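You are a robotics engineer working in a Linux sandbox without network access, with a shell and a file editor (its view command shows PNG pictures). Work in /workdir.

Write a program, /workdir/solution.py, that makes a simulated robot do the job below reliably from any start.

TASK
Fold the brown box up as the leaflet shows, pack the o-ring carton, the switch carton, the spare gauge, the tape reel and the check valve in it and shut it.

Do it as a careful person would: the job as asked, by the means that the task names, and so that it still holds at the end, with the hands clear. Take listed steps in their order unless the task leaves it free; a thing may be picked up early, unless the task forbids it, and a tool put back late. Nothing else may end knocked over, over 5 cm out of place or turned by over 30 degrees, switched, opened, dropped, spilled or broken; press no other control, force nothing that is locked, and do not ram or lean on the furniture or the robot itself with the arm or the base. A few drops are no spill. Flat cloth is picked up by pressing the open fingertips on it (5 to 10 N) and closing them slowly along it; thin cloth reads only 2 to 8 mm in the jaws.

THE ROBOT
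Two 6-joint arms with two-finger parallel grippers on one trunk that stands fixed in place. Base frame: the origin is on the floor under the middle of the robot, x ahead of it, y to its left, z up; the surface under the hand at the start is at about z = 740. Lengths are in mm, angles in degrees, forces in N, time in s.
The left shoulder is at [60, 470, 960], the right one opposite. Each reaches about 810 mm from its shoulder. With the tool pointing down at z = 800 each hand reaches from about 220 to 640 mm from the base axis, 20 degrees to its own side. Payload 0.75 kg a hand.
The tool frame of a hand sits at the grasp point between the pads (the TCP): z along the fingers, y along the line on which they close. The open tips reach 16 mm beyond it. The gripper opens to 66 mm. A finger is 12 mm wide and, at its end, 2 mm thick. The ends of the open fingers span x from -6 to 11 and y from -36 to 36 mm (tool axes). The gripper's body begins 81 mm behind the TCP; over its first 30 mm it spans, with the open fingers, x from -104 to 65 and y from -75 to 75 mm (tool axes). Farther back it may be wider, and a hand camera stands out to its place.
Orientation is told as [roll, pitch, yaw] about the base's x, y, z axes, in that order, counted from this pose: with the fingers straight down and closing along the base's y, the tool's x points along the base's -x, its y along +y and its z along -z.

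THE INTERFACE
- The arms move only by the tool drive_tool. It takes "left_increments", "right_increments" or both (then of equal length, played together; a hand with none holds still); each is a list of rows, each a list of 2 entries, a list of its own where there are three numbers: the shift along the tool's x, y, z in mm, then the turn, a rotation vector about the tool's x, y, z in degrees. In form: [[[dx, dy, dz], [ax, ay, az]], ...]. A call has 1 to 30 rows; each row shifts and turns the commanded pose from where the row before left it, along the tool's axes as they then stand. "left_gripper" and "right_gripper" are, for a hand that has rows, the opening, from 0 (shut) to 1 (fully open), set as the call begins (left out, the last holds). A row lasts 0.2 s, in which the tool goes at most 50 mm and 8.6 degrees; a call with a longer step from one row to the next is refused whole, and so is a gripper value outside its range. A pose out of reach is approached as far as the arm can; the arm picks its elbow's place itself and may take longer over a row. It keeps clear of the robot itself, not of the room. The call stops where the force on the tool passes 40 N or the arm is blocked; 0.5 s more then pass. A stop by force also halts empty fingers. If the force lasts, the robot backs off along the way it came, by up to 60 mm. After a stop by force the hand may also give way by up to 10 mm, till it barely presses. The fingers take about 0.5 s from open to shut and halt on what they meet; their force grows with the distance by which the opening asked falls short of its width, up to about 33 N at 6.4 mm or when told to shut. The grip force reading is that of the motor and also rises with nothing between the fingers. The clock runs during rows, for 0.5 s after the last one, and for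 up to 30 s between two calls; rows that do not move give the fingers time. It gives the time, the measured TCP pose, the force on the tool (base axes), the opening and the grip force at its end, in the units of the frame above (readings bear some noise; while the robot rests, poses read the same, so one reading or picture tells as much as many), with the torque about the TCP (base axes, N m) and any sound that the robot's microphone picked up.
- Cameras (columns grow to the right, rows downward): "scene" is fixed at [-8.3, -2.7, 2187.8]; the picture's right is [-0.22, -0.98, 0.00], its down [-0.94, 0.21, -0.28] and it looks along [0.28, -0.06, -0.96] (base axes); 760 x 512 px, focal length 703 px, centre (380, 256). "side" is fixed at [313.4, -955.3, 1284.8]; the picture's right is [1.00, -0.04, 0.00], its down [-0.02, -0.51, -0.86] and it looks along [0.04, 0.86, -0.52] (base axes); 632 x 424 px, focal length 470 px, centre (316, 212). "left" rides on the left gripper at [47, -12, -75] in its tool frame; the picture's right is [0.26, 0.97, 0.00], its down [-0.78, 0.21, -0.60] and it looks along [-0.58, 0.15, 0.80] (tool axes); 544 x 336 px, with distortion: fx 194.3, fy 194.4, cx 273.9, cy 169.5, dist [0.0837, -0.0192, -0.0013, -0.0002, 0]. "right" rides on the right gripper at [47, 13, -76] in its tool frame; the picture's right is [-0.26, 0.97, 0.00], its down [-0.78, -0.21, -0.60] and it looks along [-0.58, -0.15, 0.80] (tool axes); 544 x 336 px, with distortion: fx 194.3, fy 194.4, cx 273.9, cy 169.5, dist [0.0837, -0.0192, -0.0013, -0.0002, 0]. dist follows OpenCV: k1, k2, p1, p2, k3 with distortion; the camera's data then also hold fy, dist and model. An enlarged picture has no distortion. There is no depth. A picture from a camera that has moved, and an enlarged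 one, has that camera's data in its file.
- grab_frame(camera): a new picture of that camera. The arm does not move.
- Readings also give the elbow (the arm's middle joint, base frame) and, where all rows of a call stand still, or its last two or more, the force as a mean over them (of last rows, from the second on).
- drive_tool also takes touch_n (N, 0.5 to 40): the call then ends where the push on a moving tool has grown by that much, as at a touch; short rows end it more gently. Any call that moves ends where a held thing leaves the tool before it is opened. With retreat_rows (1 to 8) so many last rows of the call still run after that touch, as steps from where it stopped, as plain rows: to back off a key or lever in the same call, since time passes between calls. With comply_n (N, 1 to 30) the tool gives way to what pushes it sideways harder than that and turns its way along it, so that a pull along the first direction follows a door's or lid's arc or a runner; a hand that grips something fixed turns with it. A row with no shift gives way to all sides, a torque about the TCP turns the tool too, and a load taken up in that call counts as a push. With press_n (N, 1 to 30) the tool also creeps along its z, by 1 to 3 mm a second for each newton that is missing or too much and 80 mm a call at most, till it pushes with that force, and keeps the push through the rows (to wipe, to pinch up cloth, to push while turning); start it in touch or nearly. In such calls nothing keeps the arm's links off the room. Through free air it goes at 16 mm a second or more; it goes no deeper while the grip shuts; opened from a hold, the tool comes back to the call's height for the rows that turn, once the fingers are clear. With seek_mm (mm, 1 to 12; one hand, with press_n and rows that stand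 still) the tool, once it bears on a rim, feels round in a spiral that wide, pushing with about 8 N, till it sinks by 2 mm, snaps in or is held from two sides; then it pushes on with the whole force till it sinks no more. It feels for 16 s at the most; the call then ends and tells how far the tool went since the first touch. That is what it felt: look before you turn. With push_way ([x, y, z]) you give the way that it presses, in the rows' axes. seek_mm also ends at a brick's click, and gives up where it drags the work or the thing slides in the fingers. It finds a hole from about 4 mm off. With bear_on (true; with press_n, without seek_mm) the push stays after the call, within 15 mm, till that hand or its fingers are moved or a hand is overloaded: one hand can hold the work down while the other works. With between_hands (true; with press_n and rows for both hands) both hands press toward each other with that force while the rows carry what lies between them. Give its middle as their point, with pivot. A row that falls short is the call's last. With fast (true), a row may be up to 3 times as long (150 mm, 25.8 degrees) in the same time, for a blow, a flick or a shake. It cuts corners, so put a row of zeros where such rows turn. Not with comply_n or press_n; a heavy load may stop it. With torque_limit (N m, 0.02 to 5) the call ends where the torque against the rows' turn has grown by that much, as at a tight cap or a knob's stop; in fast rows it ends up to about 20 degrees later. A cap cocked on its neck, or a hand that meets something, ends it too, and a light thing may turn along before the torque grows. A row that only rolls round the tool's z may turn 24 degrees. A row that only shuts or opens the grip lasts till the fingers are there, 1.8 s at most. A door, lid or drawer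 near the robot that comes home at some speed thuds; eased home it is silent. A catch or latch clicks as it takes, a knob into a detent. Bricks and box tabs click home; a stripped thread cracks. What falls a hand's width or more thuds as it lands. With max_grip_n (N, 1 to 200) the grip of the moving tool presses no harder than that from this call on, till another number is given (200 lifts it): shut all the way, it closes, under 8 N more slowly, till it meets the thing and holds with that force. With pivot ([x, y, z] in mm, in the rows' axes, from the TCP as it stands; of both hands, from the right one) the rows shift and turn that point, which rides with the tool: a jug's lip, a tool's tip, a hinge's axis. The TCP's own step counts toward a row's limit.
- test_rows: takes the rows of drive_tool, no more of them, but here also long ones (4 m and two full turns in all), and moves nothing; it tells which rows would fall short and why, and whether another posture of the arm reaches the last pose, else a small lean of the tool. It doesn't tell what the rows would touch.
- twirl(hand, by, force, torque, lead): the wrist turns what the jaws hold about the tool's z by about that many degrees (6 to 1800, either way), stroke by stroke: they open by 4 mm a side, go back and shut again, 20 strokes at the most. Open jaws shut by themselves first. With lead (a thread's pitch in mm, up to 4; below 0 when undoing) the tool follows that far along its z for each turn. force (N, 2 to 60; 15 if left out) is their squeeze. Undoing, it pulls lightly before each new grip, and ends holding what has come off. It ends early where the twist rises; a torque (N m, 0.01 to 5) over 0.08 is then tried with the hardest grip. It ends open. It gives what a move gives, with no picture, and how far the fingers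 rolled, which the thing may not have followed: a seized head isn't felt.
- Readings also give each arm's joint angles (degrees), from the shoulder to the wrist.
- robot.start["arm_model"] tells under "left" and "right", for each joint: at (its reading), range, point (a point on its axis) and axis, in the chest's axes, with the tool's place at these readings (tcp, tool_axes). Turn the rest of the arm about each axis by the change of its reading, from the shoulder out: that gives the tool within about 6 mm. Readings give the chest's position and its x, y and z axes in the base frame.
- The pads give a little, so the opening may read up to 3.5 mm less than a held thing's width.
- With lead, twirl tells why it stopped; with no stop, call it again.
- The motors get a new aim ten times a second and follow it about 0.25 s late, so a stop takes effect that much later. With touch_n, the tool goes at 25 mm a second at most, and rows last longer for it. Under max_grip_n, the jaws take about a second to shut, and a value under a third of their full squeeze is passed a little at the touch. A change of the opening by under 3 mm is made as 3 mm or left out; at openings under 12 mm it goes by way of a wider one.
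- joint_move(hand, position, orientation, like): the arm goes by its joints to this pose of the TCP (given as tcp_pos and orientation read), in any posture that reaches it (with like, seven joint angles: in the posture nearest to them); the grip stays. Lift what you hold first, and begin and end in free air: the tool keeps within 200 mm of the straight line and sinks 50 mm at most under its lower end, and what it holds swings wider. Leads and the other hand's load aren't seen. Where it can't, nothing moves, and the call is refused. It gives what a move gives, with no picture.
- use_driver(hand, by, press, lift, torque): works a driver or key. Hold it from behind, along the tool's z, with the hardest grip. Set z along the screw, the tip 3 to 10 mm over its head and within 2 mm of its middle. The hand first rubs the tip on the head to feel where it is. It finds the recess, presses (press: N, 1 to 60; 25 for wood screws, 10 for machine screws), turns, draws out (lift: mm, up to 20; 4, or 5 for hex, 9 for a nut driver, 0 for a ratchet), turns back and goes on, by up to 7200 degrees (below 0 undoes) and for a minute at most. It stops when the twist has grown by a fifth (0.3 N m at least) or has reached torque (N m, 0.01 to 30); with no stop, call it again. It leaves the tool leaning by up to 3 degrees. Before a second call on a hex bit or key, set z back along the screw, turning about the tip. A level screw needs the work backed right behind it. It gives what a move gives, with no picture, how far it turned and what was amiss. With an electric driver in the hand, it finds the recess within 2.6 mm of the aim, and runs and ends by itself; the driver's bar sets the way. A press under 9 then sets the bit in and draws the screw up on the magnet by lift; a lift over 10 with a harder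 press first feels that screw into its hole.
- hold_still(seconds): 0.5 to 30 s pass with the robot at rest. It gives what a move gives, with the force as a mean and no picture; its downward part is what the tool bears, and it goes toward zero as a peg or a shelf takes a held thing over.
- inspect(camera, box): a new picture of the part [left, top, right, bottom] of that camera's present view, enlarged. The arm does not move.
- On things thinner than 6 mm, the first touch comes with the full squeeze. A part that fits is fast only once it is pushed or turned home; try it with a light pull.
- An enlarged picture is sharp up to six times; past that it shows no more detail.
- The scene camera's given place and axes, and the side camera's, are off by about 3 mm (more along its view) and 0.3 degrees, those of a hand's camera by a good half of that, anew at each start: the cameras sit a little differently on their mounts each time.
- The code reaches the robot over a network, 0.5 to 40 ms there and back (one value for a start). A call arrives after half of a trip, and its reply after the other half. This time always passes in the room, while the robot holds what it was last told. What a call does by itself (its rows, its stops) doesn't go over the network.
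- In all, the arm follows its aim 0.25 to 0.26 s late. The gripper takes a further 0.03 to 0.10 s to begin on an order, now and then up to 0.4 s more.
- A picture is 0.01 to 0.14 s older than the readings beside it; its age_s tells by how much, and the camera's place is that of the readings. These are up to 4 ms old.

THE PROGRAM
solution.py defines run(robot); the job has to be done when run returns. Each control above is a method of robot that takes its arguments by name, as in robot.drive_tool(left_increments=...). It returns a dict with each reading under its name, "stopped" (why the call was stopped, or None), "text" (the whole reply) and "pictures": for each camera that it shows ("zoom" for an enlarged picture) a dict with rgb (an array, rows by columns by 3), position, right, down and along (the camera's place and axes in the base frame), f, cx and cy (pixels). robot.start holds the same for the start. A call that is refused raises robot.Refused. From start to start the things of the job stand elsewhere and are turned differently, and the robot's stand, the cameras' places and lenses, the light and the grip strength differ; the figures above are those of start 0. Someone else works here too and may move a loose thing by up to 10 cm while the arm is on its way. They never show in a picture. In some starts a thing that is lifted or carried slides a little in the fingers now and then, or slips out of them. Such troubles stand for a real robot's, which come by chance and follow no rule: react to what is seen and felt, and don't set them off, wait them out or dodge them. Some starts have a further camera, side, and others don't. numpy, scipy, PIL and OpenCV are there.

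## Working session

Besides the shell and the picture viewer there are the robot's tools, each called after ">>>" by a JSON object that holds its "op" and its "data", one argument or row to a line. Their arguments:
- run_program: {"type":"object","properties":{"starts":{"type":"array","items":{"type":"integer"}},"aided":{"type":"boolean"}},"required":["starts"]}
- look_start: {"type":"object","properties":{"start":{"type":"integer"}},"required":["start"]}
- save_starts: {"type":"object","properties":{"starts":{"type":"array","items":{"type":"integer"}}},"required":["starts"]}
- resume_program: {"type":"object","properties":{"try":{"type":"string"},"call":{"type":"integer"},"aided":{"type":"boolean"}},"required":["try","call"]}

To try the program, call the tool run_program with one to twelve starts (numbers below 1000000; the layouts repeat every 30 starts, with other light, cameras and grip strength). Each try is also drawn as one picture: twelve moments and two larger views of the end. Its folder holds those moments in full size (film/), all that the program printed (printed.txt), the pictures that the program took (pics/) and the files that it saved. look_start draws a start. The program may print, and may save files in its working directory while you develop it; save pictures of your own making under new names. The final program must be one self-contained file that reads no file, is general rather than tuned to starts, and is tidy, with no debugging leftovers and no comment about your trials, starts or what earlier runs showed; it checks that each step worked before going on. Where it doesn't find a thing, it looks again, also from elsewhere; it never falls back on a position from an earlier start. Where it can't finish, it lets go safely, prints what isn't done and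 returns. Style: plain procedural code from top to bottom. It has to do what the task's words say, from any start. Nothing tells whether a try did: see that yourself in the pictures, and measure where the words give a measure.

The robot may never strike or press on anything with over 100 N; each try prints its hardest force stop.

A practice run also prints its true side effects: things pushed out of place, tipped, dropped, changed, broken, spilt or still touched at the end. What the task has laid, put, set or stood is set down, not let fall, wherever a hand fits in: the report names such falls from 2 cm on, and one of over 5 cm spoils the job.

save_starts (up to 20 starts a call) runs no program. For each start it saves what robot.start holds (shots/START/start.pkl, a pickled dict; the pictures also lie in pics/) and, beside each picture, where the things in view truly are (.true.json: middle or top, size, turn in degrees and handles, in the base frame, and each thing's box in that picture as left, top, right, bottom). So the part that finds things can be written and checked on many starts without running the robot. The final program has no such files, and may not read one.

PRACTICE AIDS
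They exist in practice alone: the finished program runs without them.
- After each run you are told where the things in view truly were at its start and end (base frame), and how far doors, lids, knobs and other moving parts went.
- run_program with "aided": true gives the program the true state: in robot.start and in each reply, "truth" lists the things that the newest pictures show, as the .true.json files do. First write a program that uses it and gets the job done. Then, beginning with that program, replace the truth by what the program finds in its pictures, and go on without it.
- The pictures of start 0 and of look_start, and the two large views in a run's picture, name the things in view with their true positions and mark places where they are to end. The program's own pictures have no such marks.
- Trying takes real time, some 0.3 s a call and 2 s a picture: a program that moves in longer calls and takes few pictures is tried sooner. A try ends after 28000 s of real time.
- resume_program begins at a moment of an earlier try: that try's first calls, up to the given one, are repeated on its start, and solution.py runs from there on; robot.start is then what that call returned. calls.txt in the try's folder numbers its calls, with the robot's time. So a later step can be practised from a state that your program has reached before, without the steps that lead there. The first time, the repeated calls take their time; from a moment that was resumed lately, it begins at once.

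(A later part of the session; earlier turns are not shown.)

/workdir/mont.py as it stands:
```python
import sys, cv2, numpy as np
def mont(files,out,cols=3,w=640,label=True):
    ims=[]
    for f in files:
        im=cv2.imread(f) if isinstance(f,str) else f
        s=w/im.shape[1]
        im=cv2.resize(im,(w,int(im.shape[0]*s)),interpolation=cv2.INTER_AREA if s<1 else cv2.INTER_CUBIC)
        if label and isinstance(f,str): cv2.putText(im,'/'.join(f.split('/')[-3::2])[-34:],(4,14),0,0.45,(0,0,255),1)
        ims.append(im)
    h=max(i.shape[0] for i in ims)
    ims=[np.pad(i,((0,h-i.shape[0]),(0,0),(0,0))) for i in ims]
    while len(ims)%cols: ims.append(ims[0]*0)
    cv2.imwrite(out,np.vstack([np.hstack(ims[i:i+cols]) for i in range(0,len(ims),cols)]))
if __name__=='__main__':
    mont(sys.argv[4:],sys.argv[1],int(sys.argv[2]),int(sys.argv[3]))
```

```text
truly, at the start (base frame, mm): brown box middle [495.0, 30.0, 741.0], turned 170.0 degrees; o-ring carton middle [350.0, 401.0, 750.0], turned 172.0 degrees; brown box inside top [495.0, 29.0, 743.0], turned 170.0 degrees; switch carton middle [598.0, -351.0, 750.0], turned -37.0 degrees; spare gauge middle [474.0, -434.0, 751.0], turned -38.0 degrees; tape reel middle [613.0, 315.0, 748.0], turned 31.0 degrees; check valve middle [344.0, -350.0, 750.0], turned -15.0 degrees; brown box right front ear middle [389.0, 164.0, 741.0], turned to -0.0 degrees (shut 90.0, open 0.0); brown box right side middle [369.0, 53.0, 741.0], turned to 0.0 degrees (shut 90.0, open 0.0); brown box front wall middle [515.0, 142.0, 741.0], turned to -0.0 degrees (shut 90.0, open 0.0); brown box wall top middle [520.0, 171.0, 741.0], turned to -0.0 degrees (shut 90.0, open 0.0); brown box right lid wing middle [340.0, -170.0, 741.0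], turned to 0.0 degrees (shut 90.0, open 0.0); brown box inner wall middle [525.0, 200.0, 741.0], turned to -0.0 degrees (shut 90.0, open 0.0); brown box lid middle [456.0, -187.0, 741.0], turned to 0.0 degrees (shut 90.0, open 0.0); brown box lid flap middle [438.0, -289.0, 741.0], turned to 0.0 degrees (shut 90.0, open 0.0); brown box right back ear middle [349.0, -58.0, 741.0], turned to 0.0 degrees (shut 90.0, open 0.0)
truly, at the end (base frame, mm): brown box middle [401.0, 90.0, 741.0], turned -179.0 degrees; o-ring carton middle [350.0, 401.0, 750.0], turned 172.0 degrees; brown box inside top [401.0, 88.0, 743.0], turned -179.0 degrees; switch carton middle [598.0, -351.0, 750.0], turned -37.0 degrees; spare gauge middle [474.0, -434.0, 751.0], turned -38.0 degrees; tape reel middle [489.0, 422.0, 748.0], turned 25.0 degrees; check valve middle [372.0, -439.0, 750.0], turned 5.0 degrees; brown box lid flap middle [406.0, -235.0, 742.0], turned to 0.5 degrees (shut 90.0, open 0.0)
truly, parts that move: brown box right front ear turns from 90 (shut) to 0 (open) degrees: -0 at the start, -78.9 to 172 on the way, 89.6 at the end; brown box right side turns from 90 (shut) to 0 (open) degrees: 0 at the start, 0 to 161.7 on the way, 89.9 at the end; brown box front wall turns from 90 (shut) to 0 (open) degrees: -0 at the start, -0.6 to 90.7 on the way, 89.5 at the end; brown box wall top turns from 90 (shut) to 0 (open) degrees: -0 at the start, -1.5 to 97 on the way, 86.6 at the end; brown box right lid wing turns from 90 (shut) to 0 (open) degrees: 0 at the start, 0 to 139.6 on the way, 77.1 at the end; brown box inner wall turns from 90 (shut) to 0 (open) degrees: -0 at the start, -0.1 to 107.1 on the way, 92.6 at the end; brown box lid turns from 90 (shut) to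 0 (open) degrees: 0 at the start, -0.2 to 3.1 on the way, -0 at the end; brown box lid flap turns from 90 (shut) to 0 (open) degrees: 0 at the start, 0 to 0.6 on the way, 0.5 at the end
FAILED creasing the lid's wings and flap the wing+ panel does not stay up

start 14: the program ran to its end; ended at 1980 s after 894 calls; force stops 1, the hardest at 40 N; side effects: none; picture: runs/066_start14/film.png
truly, at the start (base frame, mm): brown box middle [425.0, 56.0, 741.0], turned -167.0 degrees; o-ring carton middle [334.0, 381.0, 750.0], turned 83.0 degrees; brown box inside top [426.0, 54.0, 743.0], turned -167.0 degrees; switch carton middle [413.0, -352.0, 750.0], turned 163.0 degrees; spare gauge middle [401.0, -489.0, 751.0], turned 113.0 degrees; tape reel middle [522.0, 297.0, 748.0], turned -85.0 degrees; check valve middle [643.0, -396.0, 750.0], turned 115.0 degrees; brown box right lid wing middle [363.0, -190.0, 741.0], turned to 0.0 degrees (shut 90.0, open 0.0); brown box lid middle [476.0, -159.0, 741.0], turned to 0.0 degrees (shut 90.0, open 0.0); brown box right back ear middle [327.0, -83.0, 741.0], turned to 0.0 degrees (shut 90.0, open 0.0); brown box lid flap middle [500.0, -260.0, 741.0], turned to 0.0 degrees (shut 90.0, open 0.0); brown box right side middle [301.0, 26.0, 741.0], turned to 0.0 degrees (shut 90.0, open 0.0); brown box right front ear middle [275.0, 136.0, 741.0], turned to -0.0 degrees (shut 90.0, open 0.0); brown box front wall middle [399.0, 166.0, 741.0], turned to -0.0 degrees (shut 90.0, open 0.0); brown box wall top middle [392.0, 195.0, 741.0], turned to -0.0 degrees (shut 90.0, open 0.0); brown box back wall middle [452.0, -54.0, 741.0], turned to -0.0 degrees (shut 90.0, open 0.0)
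truly, at the end (base frame, mm): brown box middle [374.0, 26.0, 741.0], turned -179.0 degrees; o-ring carton middle [337.0, 62.0, 753.0], turned 90.0 degrees; brown box inside top [374.0, 25.0, 743.0], turned -179.0 degrees; switch carton middle [370.0, -20.0, 753.0], turned -89.0 degrees; spare gauge middle [421.0, -25.0, 754.0], turned -2.0 degrees; tape reel middle [411.0, 62.0, 751.0], turned -1.0 degrees; check valve middle [323.0, -17.0, 753.0], turned -88.0 degrees
truly, parts that move: brown box right lid wing turns from 90 (shut) to 0 (open) degrees: 0 at the start, 0 to 172 on the way, 91.5 at the end; brown box lid turns from 90 (shut) to 0 (open) degrees: 0 at the start, -2.4 to 94.6 on the way, 94.3 at the end; brown box right back ear turns from 90 (shut) to 0 (open) degrees: 0 at the start, -77.2 to 172 on the way, 93 at the end; brown box lid flap turns from 90 (shut) to 0 (open) degrees: 0 at the start, 0 to 134.6 on the way, 85.4 at the end; brown box right side turns from 90 (shut) to 0 (open) degrees: 0 at the start, 0 to 160.8 on the way, 90.2 at the end; brown box right front ear turns from 90 (shut) to 0 (open) degrees: -0 at the start, -77.2 to 172 on the way, 89.6 at the end; brown box front wall turns from 90 (shut) to 0 (open) degrees: -0 at the start, -0.3 to 90.7 on the way, 89.5 at the end; brown box wall top turns from 90 (shut) to 0 (open) degrees: -0 at the start, -0 to 98.2 on the way, 94.6 at the end
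END W+=92 lid=94 BE+=93 flap=85 S+=90 FE+=90 front=90 rim=95 back=90 inner=85 FE-=90 S-=90 BE-=92 W-=91

start 15: the program ran to its end; ended at 2608 s after 1172 calls; force stops 0; side effects: none; picture: runs/066_start15/film.png
truly, at the start (base frame, mm): brown box middle [436.0, 50.0, 741.0], turned -164.0 degrees; o-ring carton middle [418.0, 339.0, 750.0], turned -26.0 degrees; brown box inside top [437.0, 48.0, 743.0], turned -164.0 degrees; switch carton middle [499.0, -368.0, 750.0], turned -102.0 degrees; spare gauge middle [678.0, -350.0, 751.0], turned 139.0 degrees; tape reel middle [594.0, 458.0, 748.0], turned 134.0 degrees; check valve middle [396.0, -369.0, 750.0], turned -95.0 degrees; brown box right front ear middle [282.0, 122.0, 741.0], turned to -0.0 degrees (shut 90.0, open 0.0); brown box front wall middle [405.0, 159.0, 741.0], turned to -0.0 degrees (shut 90.0, open 0.0); brown box right side middle [313.0, 14.0, 741.0], turned to 0.0 degrees (shut 90.0, open 0.0); brown box wall top middle [396.0, 187.0, 741.0], turned to -0.0 degrees (shut 90.0, open 0.0); brown box inner wall middle [388.0, 216.0, 741.0], turned to -0.0 degrees (shut 90.0, open 0.0); brown box right back ear middle [345.0, -94.0, 741.0], turned to 0.0 degrees (shut 90.0, open 0.0); brown box right lid wing middle [387.0, -199.0, 741.0], turned to 0.0 degrees (shut 90.0, open 0.0); brown box left front ear middle [528.0, 194.0, 741.0], turned to -0.0 degrees (shut 90.0, open 0.0); brown box back wall middle [468.0, -59.0, 741.0], turned to -0.0 degrees (shut 90.0, open 0.0)
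truly, at the end (base frame, mm): brown box middle [352.0, 210.0, 741.0], turned -158.0 degrees; o-ring carton middle [301.0, 240.0, 753.0], turned 110.0 degrees; brown box inside top [353.0, 209.0, 743.0], turned -158.0 degrees; switch carton middle [366.0, 161.0, 753.0], turned 112.0 degrees; spare gauge middle [413.0, 198.0, 754.0], turned 4.0 degrees; tape reel middle [373.0, 273.0, 751.0], turned -111.0 degrees; check valve middle [303.0, 167.0, 753.0], turned 97.0 degrees; brown box wall top middle [321.0, 288.0, 794.0], turned to 93.4 degrees (shut 90.0, open 0.0); brown box left front ear middle [387.0, 315.0, 768.0], turned to 89.6 degrees (shut 90.0, open 0.0); brown box front wall middle [319.0, 291.0, 768.0], turned to 89.5 degrees (shut 90.0, open 0.0); brown box inner wall middle [322.0, 284.0, 768.0], turned to 85.8 degrees (shut 90.0, open 0.0); brown box right front ear middle [254.0, 260.0, 767.0], turned to 89.6 degrees (shut 90.0, open 0.0); brown box left side middle [446.0, 249.0, 768.0], turned to 90.2 degrees (shut 90.0, open 0.0); brown box lid flap middle [381.0, 143.0, 963.0], turned to -5.9 degrees (shut 90.0, open 0.0); brown box left lid wing middle [473.0, 176.0, 860.0], turned to 87.3 degrees (shut 90.0, open 0.0)
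truly, parts that move: brown box right front ear turns from 90 (shut) to 0 (open) degrees: -0 at the start, -78.9 to 172 on the way, 89.6 at the end; brown box front wall turns from 90 (shut) to 0 (open) degrees: -0 at the start, -0.3 to 90.7 on the way, 89.5 at the end; brown box right side turns from 90 (shut) to 0 (open) degrees: 0 at the start, 0 to 161.6 on the way, 91.4 at the end; brown box wall top turns from 90 (shut) to 0 (open) degrees: -0 at the start, -0.7 to 96.9 on the way, 93.4 at the end; brown box inner wall turns from 90 (shut) to 0 (open) degrees: -0 at the start, -0 to 105.5 on the way, 85.8 at the end; brown box right back ear turns from 90 (shut) to 0 (open) degrees: 0 at the start, -76.8 to 172 on the way, 95.3 at the end; brown box right lid wing turns from 90 (shut) to 0 (open) degrees: 0 at the start, 0 to 172 on the way, 97.4 at the end; brown box left front ear turns from 90 (shut) to 0 (open) degrees: -0 at the start, -71.8 to 172 on the way, 89.6 at the end
FAILED shutting the lid the lid does not stay shut

start 16: the program ran to its end; ended at 2411 s after 1104 calls; force stops 3, the hardest at 40 N; side effects: none; picture: runs/066_start16/film.png
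truly, at the start (base frame, mm): brown box middle [432.0, 35.0, 741.0], turned -172.0 degrees; o-ring carton middle [339.0, 341.0, 750.0], turned 13.0 degrees; brown box inside top [432.0, 33.0, 743.0], turned -172.0 degrees; switch carton middle [340.0, -332.0, 750.0], turned 62.0 degrees; spare gauge middle [685.0, -246.0, 751.0], turned -37.0 degrees; tape reel middle [454.0, 391.0, 748.0], turned -179.0 degrees; check valve middle [429.0, -425.0, 750.0], turned 33.0 degrees; brown box right front ear middle [289.0, 128.0, 741.0], turned to -0.0 degrees (shut 90.0, open 0.0); brown box front wall middle [415.0, 147.0, 741.0], turned to -0.0 degrees (shut 90.0, open 0.0); brown box wall top middle [411.0, 177.0, 741.0], turned to -0.0 degrees (shut 90.0, open 0.0); brown box inner wall middle [407.0, 206.0, 741.0], turned to -0.0 degrees (shut 90.0, open 0.0); brown box right side middle [305.0, 17.0, 741.0], turned to 0.0 degrees (shut 90.0, open 0.0); brown box lid flap middle [479.0, -286.0, 741.0], turned to 0.0 degrees (shut 90.0, open 0.0); brown box right lid wing middle [348.0, -204.0, 741.0], turned to 0.0 degrees (shut 90.0, open 0.0); brown box lid middle [464.0, -184.0, 741.0], turned to 0.0 degrees (shut 90.0, open 0.0); brown box left front ear middle [542.0, 165.0, 741.0], turned to -0.0 degrees (shut 90.0, open 0.0)
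truly, at the end (base frame, mm): brown box middle [405.0, 151.0, 741.0], turned -152.0 degrees; o-ring carton middle [351.0, 172.0, 753.0], turned 114.0 degrees; brown box inside top [406.0, 150.0, 743.0], turned -152.0 degrees; switch carton middle [424.0, 105.0, 753.0], turned -62.0 degrees; spare gauge middle [460.0, 160.0, 754.0], turned 37.0 degrees; tape reel middle [420.0, 203.0, 751.0], turned -52.0 degrees; check valve middle [366.0, 100.0, 753.0], turned -73.0 degrees; brown box left front ear middle [428.0, 259.0, 767.0], turned to 89.6 degrees (shut 90.0, open 0.0); brown box wall top middle [365.0, 225.0, 795.0], turned to 88.4 degrees (shut 90.0, open 0.0); brown box front wall middle [364.0, 227.0, 768.0], turned to 89.5 degrees (shut 90.0, open 0.0); brown box inner wall middle [367.0, 221.0, 769.0], turned to 90.8 degrees (shut 90.0, open 0.0)
truly, parts that move: brown box right front ear turns from 90 (shut) to 0 (open) degrees: -0 at the start, -78.8 to 172 on the way, 89.6 at the end; brown box front wall turns from 90 (shut) to 0 (open) degrees: -0 at the start, -1.8 to 90.7 on the way, 89.5 at the end; brown box wall top turns from 90 (shut) to 0 (open) degrees: -0 at the start, -3.9 to 96.4 on the way, 88.4 at the end; brown box inner wall turns from 90 (shut) to 0 (open) degrees: -0 at the start, -0 to 109.7 on the way, 90.8 at the end; brown box right side turns from 90 (shut) to 0 (open) degrees: 0 at the start, 0 to 161.4 on the way, 90.7 at the end; brown box lid flap turns from 90 (shut) to 0 (open) degrees: 0 at the start, -69.6 to 136.6 on the way, -4.4 at the end; brown box right lid wing turns from 90 (shut) to 0 (open) degrees: 0 at the start, 0 to 172 on the way, 95.7 at the end; brown box lid turns from 90 (shut) to 0 (open) degrees: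 0 at the start, -0.9 to 95 on the way, 55.4 at the end
FAILED shutting the lid the lid does not stay shut

start 17: the program ran to its end; ended at 2246 s after 1021 calls; force stops 1, the hardest at 43 N; side effects: none; picture: runs/066_start17/film.png
truly, at the start (base frame, mm): brown box middle [480.0, 164.0, 741.0], turned 179.0 degrees; o-ring carton middle [484.0, 454.0, 750.0], turned -102.0 degrees; brown box inside top [480.0, 162.0, 743.0], turned 179.0 degrees; switch carton middle [330.0, -224.0, 750.0], turned 94.0 degrees; spare gauge middle [416.0, -424.0, 751.0], turned 128.0 degrees; tape reel middle [566.0, 473.0, 748.0], turned -101.0 degrees; check valve middle [666.0, -177.0, 750.0], turned -5.0 degrees; brown box right lid wing middle [356.0, -57.0, 741.0], turned to 0.0 degrees (shut 90.0, open 0.0); brown box right back ear middle [349.0, 55.0, 741.0], turned to 0.0 degrees (shut 90.0, open 0.0); brown box wall top middle [484.0, 307.0, 741.0], turned to -0.0 degrees (shut 90.0, open 0.0); brown box inner wall middle [484.0, 337.0, 741.0], turned to -0.0 degrees (shut 90.0, open 0.0); brown box right front ear middle [355.0, 280.0, 741.0], turned to -0.0 degrees (shut 90.0, open 0.0); brown box front wall middle [483.0, 277.0, 741.0], turned to -0.0 degrees (shut 90.0, open 0.0); brown box lid middle [474.0, -57.0, 741.0], turned to 0.0 degrees (shut 90.0, open 0.0); brown box right side middle [352.0, 167.0, 741.0], turned to 0.0 degrees (shut 90.0, open 0.0); brown box lid flap middle [471.0, -161.0, 741.0], turned to 0.0 degrees (shut 90.0, open 0.0)
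truly, at the end (base frame, mm): brown box middle [384.0, 261.0, 741.0], turned -161.0 degrees; o-ring carton middle [335.0, 287.0, 753.0], turned 107.0 degrees; brown box inside top [385.0, 259.0, 743.0], turned -161.0 degrees; switch carton middle [395.0, 208.0, 753.0], turned 109.0 degrees; spare gauge middle [437.0, 256.0, 754.0], turned 25.0 degrees; tape reel middle [403.0, 320.0, 751.0], turned 10.0 degrees; check valve middle [340.0, 216.0, 753.0], turned -71.0 degrees; brown box wall top middle [357.0, 340.0, 794.0], turned to 93.6 degrees (shut 90.0, open 0.0); brown box left front ear middle [425.0, 364.0, 768.0], turned to 89.6 degrees (shut 90.0, open 0.0); brown box front wall middle [356.0, 343.0, 768.0], turned to 89.5 degrees (shut 90.0, open 0.0); brown box inner wall middle [358.0, 336.0, 768.0], turned to 85.6 degrees (shut 90.0, open 0.0); brown box right front ear middle [289.0, 316.0, 767.0], turned to 89.6 degrees (shut 90.0, open 0.0); brown box lid flap middle [406.0, 199.0, 961.0], turned to -6.1 degrees (shut 90.0, open 0.0); brown box left side middle [480.0, 295.0, 768.0], turned to 89.6 degrees (shut 90.0, open 0.0); brown box left lid wing middle [502.0, 224.0, 859.0], turned to 86.0 degrees (shut 90.0, open 0.0); brown box right side middle [289.0, 228.0, 768.0], turned to 91.3 degrees (shut 90.0, open 0.0)
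truly, parts that move: brown box right lid wing turns from 90 (shut) to 0 (open) degrees: 0 at the start, 0 to 172 on the way, 95.7 at the end; brown box right back ear turns from 90 (shut) to 0 (open) degrees: 0 at the start, -77.6 to 172 on the way, 98.1 at the end; brown box wall top turns from 90 (shut) to 0 (open) degrees: -0 at the start, -4.2 to 97.3 on the way, 93.6 at the end; brown box inner wall turns from 90 (shut) to 0 (open) degrees: -0 at the start, -0 to 109.9 on the way, 85.6 at the end; brown box right front ear turns from 90 (shut) to 0 (open) degrees: -0 at the start, -77.7 to 172 on the way, 89.6 at the end; brown box front wall turns from 90 (shut) to 0 (open) degrees: -0 at the start, -2.4 to 90.7 on the way, 89.5 at the end; brown box lid turns from 90 (shut) to 0 (open) degrees: 0 at the start, -0.9 to 93.1 on the way, 55 at the end; brown box right side turns from 90 (shut) to 0 (open) degrees: 0 at the start, 0 to 160.8 on the way, 91.3 at the end
FAILED shutting the lid the lid does not stay shut
```

```bash
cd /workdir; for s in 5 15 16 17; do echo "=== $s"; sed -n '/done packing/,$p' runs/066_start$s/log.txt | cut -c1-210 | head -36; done
```

```text
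=== 5
#### done packing t=1708 real 2554 S-=90 BE-=93 rim=93 inner=86 front=90 FE-=90 FE+=90 W-=97 flap=71 W+=91 BE+=93 S+=90
== saved s5 at call 776
lid 0.04 [0, 50, 0] [0, 57, 0]
   close 0.00 0.16
look70 r 41 [-0.   0.1  0.1  0.2  0.2  0.1] err [4.6 5.4 0.8] inner=90(86)
rim r d [-6.8  0.9  0.8] rot [-1.  -1.8  3.1] F [-0.4  1.1 26.1] w 0.0 0.0 | rim=94 inner=85
lift 0.91 left [0, 0, 14, -1]
   close 0.01 0.01
look71 l 15 [-0.1  0.1  0.1 -0.2 -0.1  0.2] err [4.6 4.6 0.7] rim=90(94) inner=90(85)
grip l d [ 1.8  0.6 -0.8] rot [ 0.1 -0.2 -0.3] F [-1.3  0.9  0.7] w 2.2 11.1 | flap=68 box [374. -42. 741.  -1.]
up l d [1.4 3.2 0.3] rot [ 0.1 -0.1  0.6] F [-3.1  6.2 -0.1] w 2.4 11.3 | lid=13 flap=60 box [374. -43. 743.  -1.]
under l d [-0.6  1.6 -0.4] rot [ 0.5 -0.3 -0. ] F [-2.4  1.3  1.5] w 0.0 25.8 | lid=-0 flap=64 box [373. -43. 741.  -1.]
push l d [ 0.   0.9 -1.2] rot [ 0.2 -0.1  0.2] F [-0.1  1.3 -2.4] w 0.0 25.9 | lid=10 box [373. -43. 742.  -1.]
push l d [-1.5  0.4 -0.2] rot [-0.2 -0.4 -0.1] F [-2.8  3.2  0.4] w 0.0 25.8 |  box [373. -44. 742.  -1.]
push l d [-1.   1.2 -2.6] rot [ 0.4 -0.4 -0.1] F [-2.9  4.8  0.8] w 0.0 25.7 | lid=37
push l d [ 0.2  2.3 -2.2] rot [ 0.5 -0.7 -0.5] F [-2.8  4.7  1.3] w 0.0 26.1 | lid=57
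near r d [-0.1  0.5 -0.5] rot [-0.3  0.3  0.2] F [-0.6 -0.6 -1.9] w 0.0 0.1 | back=91 box [373. -44. 741.  -1.]
tucked r d [0.4 0.8 2.7] rot [ 0.4  0.6 -0.5] F [-2.7 -6.3  1.1] w 0.0 0.1 | lid=66 flap=120 box [373. -41. 741.  -1.]
 l d [-4.3  0.1 -3. ] rot [ 0.5 -0.7 -0.9] F [0.1 2.1 3.1] w 0.0 26.2 | 
in r d [-2.5  5.   3.3] rot [ 0.5  0.4 -0.1] F [ 2.6  1.3 -2.2] w 0.0 0.0 | lid=83 flap=92 box [375. -36. 741.  -1.]
left l d [-1.6  2.4 -3.2] rot [ 0.9 -0.6 -0.5] F [-2.7  4.2  1.9] w 0.0 25.4 | 
pressed l d [-1.6  3.1 -2.5] rot [ 1.1 -1.3 -1.3] F [-1.4 -0.1 10.1] w 0.0 25.4 | lid=95 flap=85
end l d [-1.3 -0.7 -0.7] rot [ 0.2 -0.2 -0. ] F [-0.8  0.9 -1.8] w 0.0 26.4 | 
look72 rs 180 [-0.1 -0.1  0.2 -0.2 -0.   0.1] err [4.  4.8 0.8] rim=90(95) inner=90(84) back=82(91) lid=66(94) flap=68(85)
lid 0.0 [0, 50, 0] [0, 57, 0]
   close 0.00 0.17
look73 r 29 [ 0.  -0.   0.1  0.3  0.7  0.6] err [4.2 4.4 0.8] rim=90(95) inner=90(84) back=84(91) lid=66(94) flap=68(85)
rim r d [-4.9 -0.3  2.5] rot [-1.3 -2.4  3.5] F [-0.3  1.3 25.8] w 0.0 25.2 |  box [375. -36. 742.  -1.]
under l d [ 1.4  1.7 -1.5] rot [ 0.5 -0.1  0.1] F [-2.4  0.8  1.3] w 0.0 25.6 | 
push l d [-0.1 -0.8  0.7] rot [-0.  -0.1 -0.2] F [-0.2  0.1 -1.9] w 0.0 25.3 | 
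push l d [-2.9 -1.3  0.2] rot [-0.2 -0.1 -0.1] F [-3.   2.5  0.3] w 0.0 25.5 |  box [375. -36. 741.  -1.]
push l d [-4.  -1.2 -2.3] rot [ 0.3 -0.1 -0.5] F [-2.7  3.1  0.4] w 0.0 25.8 | back=88
push l d [-2.3  0.5 -3.3] rot [ 0.4 -0.3 -0.7] F [-2.2  2.5  1.2] w 0.0 25.9 | 
near r d [ 0.6 -0.1 -0.2] rot [ 0.1  0.2 -0.2] F [-2.2 -1.9  0.8] w 0.0 25.5 | 
tucked r d [-5.5  7.6  3.2] rot [0.7 0.4 0.2] F [-2.2 -2.   1. ] w 0.0 26.0 | 
 l d [-4.3  0.7 -4.4] rot [ 0.3 -0.4 -0.9] F [ 1.1 -0.8  1.1] w 0.0 25.8 | 
=== 15
#### done packing t=2060 real 3070 FE+=90 front=90 S+=90 rim=90 inner=89 BE+=94 W+=98 FE-=90 S-=89 BE-=93 flap=72 W-=91
== saved s5 at call 927
lid 0.07 [0, 50, 0] [0, 57, 0]
   close 0.01 0.17
look81 l 48 [-0.   0.2  0.   0.2  0.   0. ] err [ 3.2  2.1 -0. ] 
rim l d [-3.4  2.6  1.2] rot [ 1.6 -2.3 -2.9] F [-0.4  0.7 26. ] w 0.0 0.1 | 
lift 1.04 right [0, 0, 21, 1]
   close 0.00 0.00
look82 r 17 [-0.   0.   0.   0.1 -0.   0.2] err [3.3 2.1 0.1] 
grip r d [ 1.5  0.6 -0. ] rot [-0.  -0.1  0.1] F [-1.8 -1.6  0.9] w 2.4 10.3 | flap=70
up r d [ 1.8 -2.2  0.9] rot [ 0.1 -0.  -0.5] F [-3.3 -5.3 -0.5] w 2.4 10.6 | lid=12 flap=53 box [385.  35. 741. 177.]
under r d [ 0.5 -1.7 -1.4] rot [-0.3  0.1 -0.3] F [-2.2 -1.1  1.4] w 0.0 25.1 | lid=-0 flap=62
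push r d [ 1.8 -0.2  0.6] rot [ 0.1 -0.1 -0.1] F [ 0.1 -1.5 -2.7] w 0.0 25.7 | lid=10 box [385.  35. 742. 177.]
push r d [-0.2 -0.   0.3] rot [ 0.4 -0.3  0. ] F [-2.7 -3.4  0.9] w 0.0 25.9 |  box [385.  35. 741. 177.]
push r d [ 0.7 -0.5 -1.2] rot [-0.3 -0.1  0.2] F [-2.5 -4.8  0.6] w 0.0 26.1 | lid=38 box [385.  35. 742. 177.]
push r d [ 1.  -1.8 -1.9] rot [-0.3 -0.   0.4] F [-2.4 -4.1  1.8] w 0.0 26.3 | lid=58 box [385.  35. 741. 177.]
near l d [-0.7 -1.   0.8] rot [-0.2 -0.1 -0.2] F [-0.5 -0.2  1.3] w 0.0 0.1 | back=91
tucked l d [-0.8 -4.3  4.6] rot [-0.9  0.1  0.2] F [-2.3  5.1  2.5] w 0.0 0.1 | lid=69 flap=96 box [383.  22. 741. 177.]
 r d [-3.  -1.5 -4.1] rot [-0.7 -0.6  0.9] F [-0.7 -1.6  1.7] w 0.0 26.1 | 
in l d [-2.6 -6.2  3.2] rot [-0.7  0.  -0.1] F [ 2.4 -1.  -2.2] w 0.0 0.0 | lid=73 flap=94 box [388.  24. 741. 177.]
left r d [ 5.4  3.4 15.2] rot [ 1.  -1.2  0.2] F [-4.2 -7.6 12. ] w 0.0 25.5 | 
pressed r d [ 3.8 -0.3  7.3] rot [-0.  -1.8  0.8] F [-0.2  0.9 13.4] w 0.0 25.7 | lid=89 flap=2 box [389.  27. 741. 176.]
end r d [ 1.3 -1.4 -0.6] rot [ 0.2 -0.3  0.2] F [-0.3 -1.1 -1.6] w 0.0 25.8 | lid=70 flap=28
look83 ls 144 [-0.   0.1  0.  -0.1 -0.3  0. ] err [2.9 5.  0.8] back=51(91) lid=58(70) flap=62(28)
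lid 0.0 [0, 57, 180] [0, 57, 0]
   close 0.00 0.16
look84 l 44 [-0.   0.   0.   0.3  0.2  0.1] err [2.9 4.9 0.7] BE+=94(89) BE-=94(89) back=48(91) lid=54(70) flap=62(28)
rim l d [-10.5  17.2 -26. ] rot [ 5.5 -0.8 -3.6] F [0.  0.1 1.2] w 0.0 25.6 | rim=89 inner=91 BE+=89 BE-=89 box [390.  27. 741. 176.]
under r d [ 0.7 -0.5 -0.8] rot [-0.3 -0.1 -0.2] F [-1.8 -0.6  1.5] w 0.0 25.4 | back=51 lid=49
push r d [-0.1  0.9 -1. ] rot [-0.   0.   0.1] F [-0.2 -0.3 -2.6] w 0.0 25.6 | 
push r d [-3.1  2.4  0.2] rot [ 0.1 -0.2  0.4] F [-2.2 -2.3  0.6] w 0.0 26.2 | lid=51
push r d [15.8 -9.8  7.8] rot [ 0.5 -0.9 -1.7] F [ -2.7 -11.2   7.8] w 0.0 25.9 | lid=57 W-=90 box [ 404.   43.  741. -176.]
push r d [-0.5 -0.6 -2.5] rot [-0.5 -0.3  0.4] F [-1.7 -2.5  1.8] w 0.0 26.0 | W+=96 lid=64 box [ 401.   39.  741. -173.]
near l d [ 0.9 -0.6  0.7] rot [-0.1 -0.5 -0.2] F [ 0.9 -0.3  0.9] w 0.0 25.4 | back=84 lid=67 box [ 403.   27.  741. -173.]
tucked l d [-3.9 -8.4  3.9] rot [-0.8  0.3  0.2] F [-2.5  3.8  2.1] w 0.0 26.3 | lid=72 flap=58 box [ 402.    2.  741. -171.]
 r d [-3.6 -0.7 -5.6] rot [-0.9 -0.7  1. ] F [-1.  -1.2  1.2] w 0.0 25.9 | 
=== 16
#### done packing t=1906 real 2866 FE+=90 front=90 rim=82 inner=98 S+=90 flap=71 W+=97 FE-=90 S-=90 BE+=94 BE-=92 W-=91
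== saved s5 at call 877
lid 0.04 [0, 50, 0] [0, 57, 0]
   close 0.01 0.11
look76 l 54 [ 0.   0.   0.1 -0.1 -0.  -0.1] err [-5.4  1.8  0.2] rim=90(82) inner=90(98)
rim l d [-2.6  3.6 -0.1] rot [ 1.3 -2.  -2.2] F [-0.3  0.5 23.4] w 0.0 4.9 | inner=98
lift 0.89 right [0, 0, 14, 1]
   close 0.01 0.01
look77 r 13 [-0.1  0.1  0.1 -0.1 -0.1  0.2] err [-5.5  2.5  0.3] rim=90(82) inner=90(98)
grip r d [ 1.   0.  -0.3] rot [-0.2 -0.3  0.2] F [-1.4 -1.6  1.2] w 2.5 10.1 | flap=69
up r d [ 1.2 -2.6  0.6] rot [ 0.   0.2 -0.3] F [-3.6 -6.   0.3] w 2.5 10.4 | flap=59 lid=13 box [381.  34. 741. 180.]
under r d [-0.  -0.2 -0.8] rot [-0.3  0.1  0. ] F [-2.2 -1.3  1. ] w 0.0 9.8 | flap=64 lid=-0 box [382.  34. 741. 180.]
push r d [ 0.4 -1.2  0.2] rot [-0.1 -0.1 -0.1] F [-0.2 -1.1 -2.3] w 0.0 9.3 | lid=10
push r d [-1.2  1.5  1.3] rot [-0.  -0.   0.1] F [-2.7 -3.1  0.3] w 0.0 9.4 | 
push r d [-0.1 -1.2 -1.5] rot [-0.1 -0.3 -0. ] F [-2.3 -4.3  0.9] w 0.0 9.5 | lid=38 box [382.  34. 742. 180.]
push r d [ 0.7 -1.4 -0.3] rot [-0.2 -0.3  0.1] F [-2.1 -4.4  1.9] w 0.0 9.3 | lid=58 box [382.  34. 741. 180.]
near l d [ 0.  -0.2  0. ] rot [0.2 0.3 0.2] F [-0.4  0.5 -2.1] w 0.0 5.0 | back=90
tucked l d [-4.5 -6.9  3.9] rot [-0.9  0.3 -0.2] F [-2.5  4.8  1.7] w 0.0 5.1 | flap=91 lid=70 box [ 380.   18.  741. -180.]
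 r d [-5.2 -0.5 -3.2] rot [-0.6 -0.3  1. ] F [ 0.1 -1.4  2.1] w 0.0 9.6 | 
in l d [-3.4 -6.   3. ] rot [-0.5  0.2 -0.2] F [ 2.  -1.3 -1.7] w 0.0 4.9 | flap=87 lid=74 box [384.  21. 741. 180.]
left r d [1.6 1.8 1.8] rot [-0.1 -0.7  0.3] F [-0.3 -0.6  2.3] w 0.0 9.2 | flap=71 lid=80
pressed r d [2.  0.3 7.7] rot [ 0.  -1.3  0.8] F [ 0.2  1.  13.6] w 0.0 10.0 | flap=9 lid=88 box [386.  23. 741. 180.]
end r d [ 0.9 -1.1  1. ] rot [ 0.  -0.1  0. ] F [ 0.4  0.4 -3.1] w 0.0 9.3 | flap=35 lid=71
look78 ls 92 [ 0.   0.   0.  -0.1  0.  -0. ] err [-6.5  2.3  0.9] rim=90(82) inner=90(97) back=49(90) lid=55(70) flap=61(35)
lid 0.0 [0, 50, 0] [0, 57, 0]
   close 0.00 0.11
look79 l 39 [-0.  -0.   0.1  0.1  0.   0.1] err [-6.3  1.9  0.8] BE+=94(89) rim=90(82) inner=90(97) back=48(90) lid=54(70) flap=61(35)
rim l d [-1.6  2.8 -0.3] rot [ 1.5 -1.5 -1.7] F [-0.5  1.2 21.9] w 0.0 5.1 | rim=82 BE+=89 BE-=89
under r d [-0.1 -0.5 -0.8] rot [-0.3 -0.   0.1] F [-2.2 -1.   1. ] w 0.0 9.9 | lid=51 back=51 box [386.  22. 741. 180.]
push r d [ 0.2 -0.1  0.3] rot [-0.2  0.1  0.3] F [ 0.1 -0.2 -2.1] w 0.0 9.7 | 
push r d [-1.1  1.6  0.8] rot [ 0.2 -0.   0. ] F [-2.4 -2.7  0.3] w 0.0 9.3 | 
push r d [ 7.1 -2.5 18.3] rot [ 1.4 -0.8  0. ] F [-10.9 -20.   17.9] w 0.0 9.8 | lid=56 W-=87 box [ 393.   25.  746. -179.]
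push r d [-0.6  0.3 -1.2] rot [-0.3 -0.2  0.5] F [-2.5 -3.   1.3] w 0.0 9.2 | lid=66 W-=92 box [ 393.   25.  741. -179.]
near l d [-0.7  0.2 -0.8] rot [ 0.1  0.1 -0.1] F [ 2.3 -1.5 -1.7] w 0.0 4.6 | S+=91 back=84 box [ 393.   24.  741. -179.]
tucked l d [-1.8 -2.   0.5] rot [-0.2  0.3  0.1] F [-2.6  6.3  1.3] w 0.0 4.8 | flap=83 lid=70 box [ 392.    8.  741. -178.]
 r d [-2.5 -0.1 -3.1] rot [-0.5 -0.6  0.7] F [ 0.5 -2.3  2.4] w 0.0 9.8 | 
=== 17
#### done packing t=1724 real 2607 W+=97 BE+=94 rim=93 inner=87 FE+=90 front=90 S+=90 flap=71 FE-=90 S-=90 BE-=94 W-=92
== saved s5 at call 787
lid 0.04 [0, 50, 0] [0, 57, 0]
   close 0.01 0.14
look70 l 48 [0.  0.1 0.1 0.1 0.2 0.1] err [ 1.2 -1.2  0.3] 
rim l d [-4.6  1.8  0.7] rot [ 1.6 -2.  -3.3] F [-0.7 -0.2 23.4] w 0.0 1.0 | 
lift 1.03 right [0, 0, 21, 1]
   close 0.00 0.00
look71 r 17 [-0.   0.   0.  -0.1 -0.1  0.1] err [ 1.2 -0.8  0.3] 
grip r d [ 1.5 -0.6  0.2] rot [-0.2 -0.2  0.4] F [-2.3 -1.7  1.3] w 2.2 11.7 | flap=70 box [ 377.   49.  741. -180.]
up r d [ 1.9 -3.  -0. ] rot [ 0.2 -0.1 -0.4] F [-2.3 -5.5 -0.7] w 2.4 11.8 | lid=13 flap=52 box [ 377.   49.  742. -180.]
under r d [-0.5 -0.5 -0.6] rot [-0.2 -0.1  0.1] F [-1.8 -1.5  1.9] w 0.0 10.5 | lid=-0 flap=62 box [ 377.   49.  741. -180.]
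push r d [-1.   0.1 -1. ] rot [ 0.1  0.2 -0. ] F [ 0.4 -1.1 -2.9] w 0.0 10.5 | lid=10 box [ 377.   49.  742. -180.]
push r d [-2.5  2.1  0.7] rot [ 0.1 -0.   0.2] F [-1.9 -3.5  0.4] w 0.0 10.3 |  box [ 377.   49.  741. -180.]
push r d [-1.4 -0.2 -1.2] rot [-0.  -0.1  0. ] F [-2.4 -4.6  0.6] w 0.0 10.4 | lid=37 box [ 377.   49.  742. -180.]
push r d [-1.  -0.4 -1.6] rot [-0.2 -0.6  0.2] F [-2.  -3.9  1.8] w 0.0 10.5 | lid=58 box [ 377.   49.  741. -180.]
near l d [-0.9  0.2 -1.3] rot [0.1 0.1 0.1] F [ 0.9 -1.   0.5] w 0.0 1.5 | lid=57 back=91
tucked l d [-1.  -4.8  4.1] rot [-1.   0.3  0.4] F [-2.1  4.6  2.2] w 0.0 1.7 | lid=70 flap=92 box [376.  35. 741. 179.]
 r d [-5.9  0.3 -5.2] rot [-0.6 -0.4  0.8] F [-0.2 -2.1  1.5] w 0.0 10.2 | 
in l d [-0.1 -5.1  4.3] rot [-0.9  0.   0.4] F [ 2.2 -0.6 -1.5] w 0.0 1.2 | lid=74 flap=88 box [380.  37. 741. 179.]
left r d [ 1.4  5.3 14.4] rot [ 1.2 -1.1  0.4] F [-4.2 -7.2 12.2] w 0.0 10.2 | 
pressed r d [0.1 1.2 6.1] rot [ 0.1 -1.4  0.8] F [ 0.5  3.1 11.6] w 0.0 10.8 | lid=90 flap=-1 box [381.  38. 741. 179.]
end r d [-2.5  1.4  0.3] rot [0.1 0.1 0.2] F [ 0.5  0.2 -1.3] w 0.0 10.5 | lid=71 flap=25
look72 ls 87 [ 0.   0.1  0.  -0.1 -0.2 -0. ] err [ 0.9 -0.5  0.8] back=48(91) lid=54(70) flap=62(25)
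lid 0.0 [0, 57, 0] [0, 57, 0]
   close 0.00 0.14
look73 l 46 [-0.  -0.  -0.   0.3  0.2  0.1] err [ 1.  -0.6  0.7] BE+=94(89) back=48(91) lid=54(70) flap=62(25)
rim l d [-5.   1.1  0.4] rot [ 1.3 -1.1 -2.6] F [-0.6 -0.1 24.8] w 0.0 7.6 | BE+=89 BE-=90
under r d [ 0.8 -0.4 -0.3] rot [-0.2 -0.2  0.4] F [-2.2 -0.7  1.4] w 0.0 9.9 | lid=50 back=51
push r d [0.5 1.7 0.3] rot [-0.2 -0.2 -0.1] F [-0.  -0.1 -2. ] w 0.0 11.0 | 
push r d [-2.3  2.1  0.5] rot [ 0.2 -0.2  0.3] F [-2.  -2.   0.3] w 0.0 10.6 | lid=51
push r d [ 8.9 -4.9 13.2] rot [ 1.  -1.1 -0.3] F [ -7.3 -17.2  13.7] w 0.0 10.8 | rim=94 inner=85 front=90 lid=58 FE-=91 W-=90 box [ 390.   52.  743. -178.]
push r d [13.8 -1.5 14.4] rot [ 1.4 -1.1 -1.3] F [ 0.6 -3.4  9. ] w 0.0 10.7 | FE+=91 W-=91 box [ 398.   59.  741. -175.]
near l d [5.4 2.8 0.7] rot [ 0.1 -0.2  0.8] F [ 2.9  5.3 -0.7] w 0.0 8.0 | BE+=94 front=90 lid=59 back=82 box [ 401.   58.  741. -176.]
tucked l d [ -9.3 -13.8   5.1] rot [-1.2  0.5 -0.7] F [-2.7  3.7  0.8] w 0.0 7.6 | FE+=90 lid=62 flap=-13 box [ 400.   57.  741. -176.]
 r d [ 2.2 -2.1 -0.9] rot [-0.3 -0.7  0.1] F [-0.2 -2.8  3.7] w 0.0 10.4 | 
```

```bash
cd /workdir; for s in 2 7 10 14; do echo "=== $s"; sed -n '/done packing/,$p' runs/066_start$s/log.txt | cut -c1-190 | grep -v "^push\|^under\|^grip\|close\|^lift\|saved" | head -18; done; ls runs/066_start*/snap01.png; ls runs/066_start15/ | grep -v look | head -40
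```

```text
=== 2
#### done packing t=2152 real 3205 S+=90 front=90 FE+=90 W-=91 rim=81 inner=98 flap=71 BE+=94 FE-=90 S-=90 W+=97 BE-=85
lid 0.04 [0, 50, 0] [0, 57, 0]
look88 l 56 [-0.  -0.1 -0.1  0.3  0.1 -0.2] err [-1.5  1.6 -0. ] BE-=94(85) rim=90(81) inner=90(98)
rim l d [-2.3  2.9  0.7] rot [ 1.7 -1.9 -2.3] F [ 0.1  0.6 24.4] w 0.0 0.0 | 
look89 r 17 [-0.  -0.  -0.  -0.1 -0.3  0.1] err [-1.7  2.2 -0. ] BE-=94(85) rim=90(82) inner=90(98)
up r d [-0.1 -2.7  0.9] rot [-0.1  0.1 -0.3] F [-4.2 -6.1 -0.5] w 2.2 16.5 | lid=13 flap=59
near l d [ 0.2 -0.1 -0.3] rot [ 0.4 -0.1  0.3] F [-2.6  1.9  0.8] w 0.0 0.0 | back=90 box [383.  33. 741. 179.]
tucked l d [ 0.1 -2.1  0.6] rot [-0.2  0.   0.2] F [-2.5  6.2  1.4] w 0.0 0.1 | lid=68 flap=115 box [382.  31. 741. 179.]
 r d [-3.7  1.2 -2.7] rot [-0.3 -0.5  1. ] F [ 0.8 -1.3  3.1] w 0.7 0.1 | 
in l d [-2.6 -7.1  1.7] rot [-0.4 -0.  -0.4] F [ 2.3 -1.8 -2.4] w 0.0 0.0 | lid=84 flap=92 box [384.  23. 741. 179.]
left r d [-0.4 -1.1 -3.2] rot [-0.2 -0.2  0.5] F [-1.6 -3.4  2.3] w 0.7 0.2 | 
pressed r d [-0.3 -0.6 -1.1] rot [-0.8 -1.3  1.1] F [-2.9 -2.4 11.5] w 0.7 0.1 | lid=94 flap=86
end r d [-1.8  0.6 -0.3] rot [-0.2 -0.   0.1] F [-0.3 -0.8 -2. ] w 0.7 0.1 | 
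look90 ls 111 [-0.1 -0.   0.1  0.5  0.3  0.7] err [-1.5  1.2  0.5] BE-=94(85) rim=90(82) inner=90(97) flap=63(86)
#### done shutting the lid t=2259 real 3427 S+=90 front=90 FE+=90 W-=90 rim=82 inner=97 lid=94 flap=86 back=90 BE+=94 FE-=90 S-=90 W+=96 BE-=85
TIME {'joint_move': (86, 74, 0), 'drive_tool': (798, 2927, 7520), 'grab_frames': (23, 75, 0), 'inspects': (77, 84, 0), 'grab_framel': (29, 26, 0), 'grab_framer': (24, 21, 0)} cpu 183
END S+=90 front=90 FE+=90 W-=90 rim=82 inner=97 lid=94 flap=86 back=90 BE+=94 FE-=90 S-=90 W+=96 BE-=85
=== 7
#### done packing t=1722 real 2615 inner=97 rim=82 front=90 FE-=90 BE-=94 W-=92 FE+=90 S-=90 flap=71 W+=91 BE+=94 S+=90
lid 0.07 [0, 50, 0] [0, 57, 0]
look71 r 47 [-0.   0.  -0.1  0.   0.  -0.2] err [-1.9 -4.2 -1. ] rim=90(82) inner=90(97)
rim r d [ -9.3 -16.8 -23.4] rot [-5.2 -0.7  3.3] F [ 0.5 -1.   6.3] w 0.0 10.0 | 
look72 l 12 [-0.   0.1  0.1 -0.1  0.   0. ] err [-1.9 -4.5 -1.1] rim=90(81) inner=90(98)
up l d [ 0.4  2.9 -0.3] rot [ 0.1 -0.2  0.4] F [-2.9  5.  -1. ] w 2.4 9.5 | flap=53 lid=13 box [390. -43. 743.   3.]
near r d [-0.9  0.  -1. ] rot [0.  0.1 0.1] F [1.1 0.7 0. ] w 0.0 10.3 | back=91 lid=57 box [390. -37. 741.   2.]
tucked r d [-1.   2.6  1.4] rot [ 1.   0.5 -0.5] F [-2.1 -6.1  1.4] w 0.0 9.6 | flap=119 lid=66 box [389. -37. 741.   2.]
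 l d [-2.9  0.2 -2.2] rot [ 0.4 -0.6 -0.9] F [-0.5  3.   2.6] w 0.0 10.4 | 
in r d [-3.8  5.5  0.7] rot [ 0.8  0.2 -0.1] F [ 2.2  1.6 -2.1] w 0.0 10.3 | flap=92 lid=83 box [390. -33. 741.   2.]
left l d [-0.8  1.6 -1.6] rot [ 0.3 -0.3 -0.6] F [-2.6  3.8  0.9] w 0.0 9.6 | 
pressed l d [-0.6  2.3 -1.8] rot [ 1.  -1.2 -1.1] F [-0.  -2.2  9.8] w 0.0 10.4 | flap=85 lid=95
end l d [-1.5 -1.4  0.4] rot [-0.1 -0.2 -0.5] F [ 0.1  0.  -2.7] w 0.0 9.2 | 
look73 rs 56 [-0.  -0.1 -0.1  0.2 -0.2  0.1] err [ 0.4 -4.2 -1.1] rim=90(81) inner=90(98) lid=90(95) flap=65(85)
#### done shutting the lid t=1833 real 2814 inner=98 rim=81 front=90 FE-=90 BE-=94 W-=92 FE+=90 S-=90 back=91 flap=85 lid=95 W+=91 BE+=94 S+=90
TIME {'joint_move': (68, 60, 0), 'drive_tool': (644, 2420, 6304), 'grab_frames': (19, 47, 0), 'inspects': (68, 74, 0), 'grab_framel': (20, 19, 0), 'grab_framer': (26, 23, 0)} cpu 138
END inner=98 rim=81 front=90 FE-=90 BE-=94 W-=92 FE+=90 S-=90 back=91 flap=85 lid=95 W+=91 BE+=94 S+=90
=== 10
#### done packing t=2037 real 3085 S+=90 FE+=90 flap=70 BE+=94 front=90 W-=90 rim=89 inner=90 FE-=90 S-=90 BE-=93 W+=96
lid 0.04 [0, 50, 0] [0, 57, 0]
look88 l 60 [-0.  0.  0.  0. -0. -0.] err [ 1.8 -4.2 -0.3] 
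rim l d [-4.3  3.3 -0.2] rot [ 1.8 -2.3 -3.2] F [-0.8  0.7 24.6] w 0.0 0.5 | 
look89 r 16 [-0.   0.1  0.1  0.2  0.   0.4] err [ 1.9 -4.  -0. ] 
up r d [ 1.8 -2.  -0.1] rot [ 0.2  0.2 -0.3] F [-3.2 -5.4 -1. ] w 2.3 10.1 | lid=12 flap=60 box [ 371.   34.  742. -179.]
near l d [-0.7  0.1 -0.1] rot [-0.   0.4 -0.2] F [-1.5  1.  -0.4] w 0.0 0.6 | back=91
tucked l d [-0.1 -1.8  3.2] rot [-0.8  0.5  0.6] F [-2.7  6.   1.1] w 0.0 0.6 | lid=66 flap=116 box [ 371.   31.  741. -178.]
 r d [-3.1 -0.1 -1.1] rot [-0.3 -0.5  1. ] F [ 0.1 -2.   3.3] w 0.0 8.5 | 
in l d [-3.6 -7.1  2.8] rot [-0.7  0.5 -0.3] F [ 2.3 -2.1 -2.3] w 0.0 0.3 | lid=83 flap=92 box [ 373.   26.  741. -179.]
left r d [ 0.4 -2.2 -0.4] rot [-0.3 -0.4  0.5] F [-2.2 -3.7  1.6] w 0.0 8.2 | 
pressed r d [ 0.4 -3.1 -1.2] rot [-0.9 -0.9  1.1] F [-0.3  2.6  8.3] w 0.0 8.2 | lid=95 flap=85
end r d [ 1.1 -0.6 -1.2] rot [-0.3 -0.1 -0.1] F [-0.5  0.6 -1.8] w 0.0 7.8 | 
look90 ls 110 [-0.   0.1  0.  -0.1 -0.1 -0. ] err [ 1.6 -4.5 -0.1] back=83(91) lid=90(94) flap=67(85)
#### done shutting the lid t=2145 real 3279 S+=90 FE+=90 lid=94 flap=85 BE+=94 front=90 W-=90 back=91 rim=89 inner=90 FE-=90 S-=90 BE-=93 W+=96
TIME {'joint_move': (80, 72, 0), 'drive_tool': (738, 2807, 7224), 'grab_frames': (19, 52, 0), 'inspects': (78, 87, 0), 'grab_framel': (27, 25, 0), 'grab_framer': (24, 20, 0)} cpu 169
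END S+=90 FE+=90 lid=94 flap=85 BE+=94 front=90 W-=90 back=91 rim=89 inner=90 FE-=90 S-=90 BE-=93 W+=96
=== 14
#### done packing t=1870 real 2756 W+=92 BE+=93 flap=70 S+=90 FE+=90 front=90 rim=95 inner=85 FE-=90 S-=90 BE-=92 W-=91
lid 0.04 [0, 50, 0] [0, 57, 0]
look76 l 60 [ 0.   0.1  0.   0.   0.1 -0.1] err [ 0.4  0.5 -0.2] rim=90(95) inner=90(85)
rim l d [-2.4  3.1  0.1] rot [ 1.4 -1.6 -2.5] F [-0.9 -1.2 23.4] w 0.0 0.1 | 
look77 r 17 [-0.   0.1  0.1  0.1  0.1  0.3] err [ 0.6  0.6 -0. ] rim=90(95) inner=90(85)
up r d [ 0.5 -0.9 -0.5] rot [ 0.1  0.1 -0.4] F [-4.  -6.3 -0.8] w 2.1 15.6 | lid=13 flap=58 box [ 374.   37.  742. -179.]
near l d [ 0.2  0.6 -0.4] rot [ 0.1  0.2 -0.3] F [-2.7  1.8  0.6] w 0.0 0.0 | back=90
tucked l d [-0.1 -1.2  1.7] rot [-0.5  0.3  0.3] F [-2.4  6.6  1.7] w 0.0 0.0 | lid=68 flap=112 box [ 372.   30.  741. -179.]
 r d [-5.2 -1.4 -5.1] rot [-0.7 -0.3  0.9] F [-0.5 -3.2  3.1] w 0.0 25.6 | 
in l d [-4.2 -6.2  2.4] rot [-0.4  0.2 -0.9] F [ 2.3 -1.9 -2.1] w 0.0 0.1 | lid=84 flap=92 box [ 374.   26.  741. -179.]
left r d [-1.5 -2.  -2.2] rot [-0.4 -0.6  0.3] F [-2.5 -3.4  2. ] w 0.0 25.2 | 
pressed r d [-1.9 -2.9 -1.6] rot [-1.2 -1.1  1.1] F [-1.1  0.5 10.2] w 0.0 25.5 | lid=95 flap=85
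end r d [-2.7 -0.7 -0.8] rot [-0.2  0.  -0.1] F [ 0.5  0.  -1.4] w 0.0 25.6 | 
look78 ls 116 [ 0.   0.  -0.   0.  -0.  -0.1] err [ 1.1  1.2 -0.4] rim=90(95) inner=90(85) lid=90(94) flap=62(85)
#### done shutting the lid t=1980 real 2987 W+=92 lid=94 BE+=93 flap=85 S+=90 FE+=90 front=90 rim=95 back=90 inner=85 FE-=90 S-=90 BE-=92 W-=91
TIME {'joint_move': (75, 64, 0), 'drive_tool': (681, 2568, 6585), 'grab_frames': (20, 46, 0), 'inspects': (71, 78, 0), 'grab_framel': (26, 25, 0), 'grab_framer': (21, 21, 0)} cpu 147
END W+=92 lid=94 BE+=93 flap=85 S+=90 FE+=90 front=90 rim=95 back=90 inner=85 FE-=90 S-=90 BE-=92 W-=91
runs/066_start0/snap01.png
runs/066_start10/snap01.png
runs/066_start12/snap01.png
runs/066_start14/snap01.png
runs/066_start15/snap01.png
runs/066_start16/snap01.png
runs/066_start17/snap01.png
runs/066_start2/snap01.png
runs/066_start5/snap01.png
runs/066_start6/snap01.png
runs/066_start7/snap01.png
runs/066_start8/snap01.png
calls.txt
film
film.png
log.txt
pics
printed.txt
snap01.png
snap02.png
snap03.png
snap04.png
snap05.png
snap06.png
snap07.png
snap08.png
snap09.png
snap10.png
snap11.png
snap12.png
snap13.png
snap14.png
snap15.png
snap16.png
snap17.png
snap18.png
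snap19.png
snap20.png
snap21.png
snap22.png
snap23.png
snap24.png
snap25.png
snap26.png
snap27.png
snap28.png
snap29.png
snap30.png
snap31.png
snap32.png
snap33.png
snap34.png
```

```bash
cd /workdir; python3 mont.py v/a.png 3 600 runs/066_start14/snap{07,08,09,10,11,12}.png runs/066_start16/snap{08,09,10,11,12,13}.png
```

```text
(no output)
```

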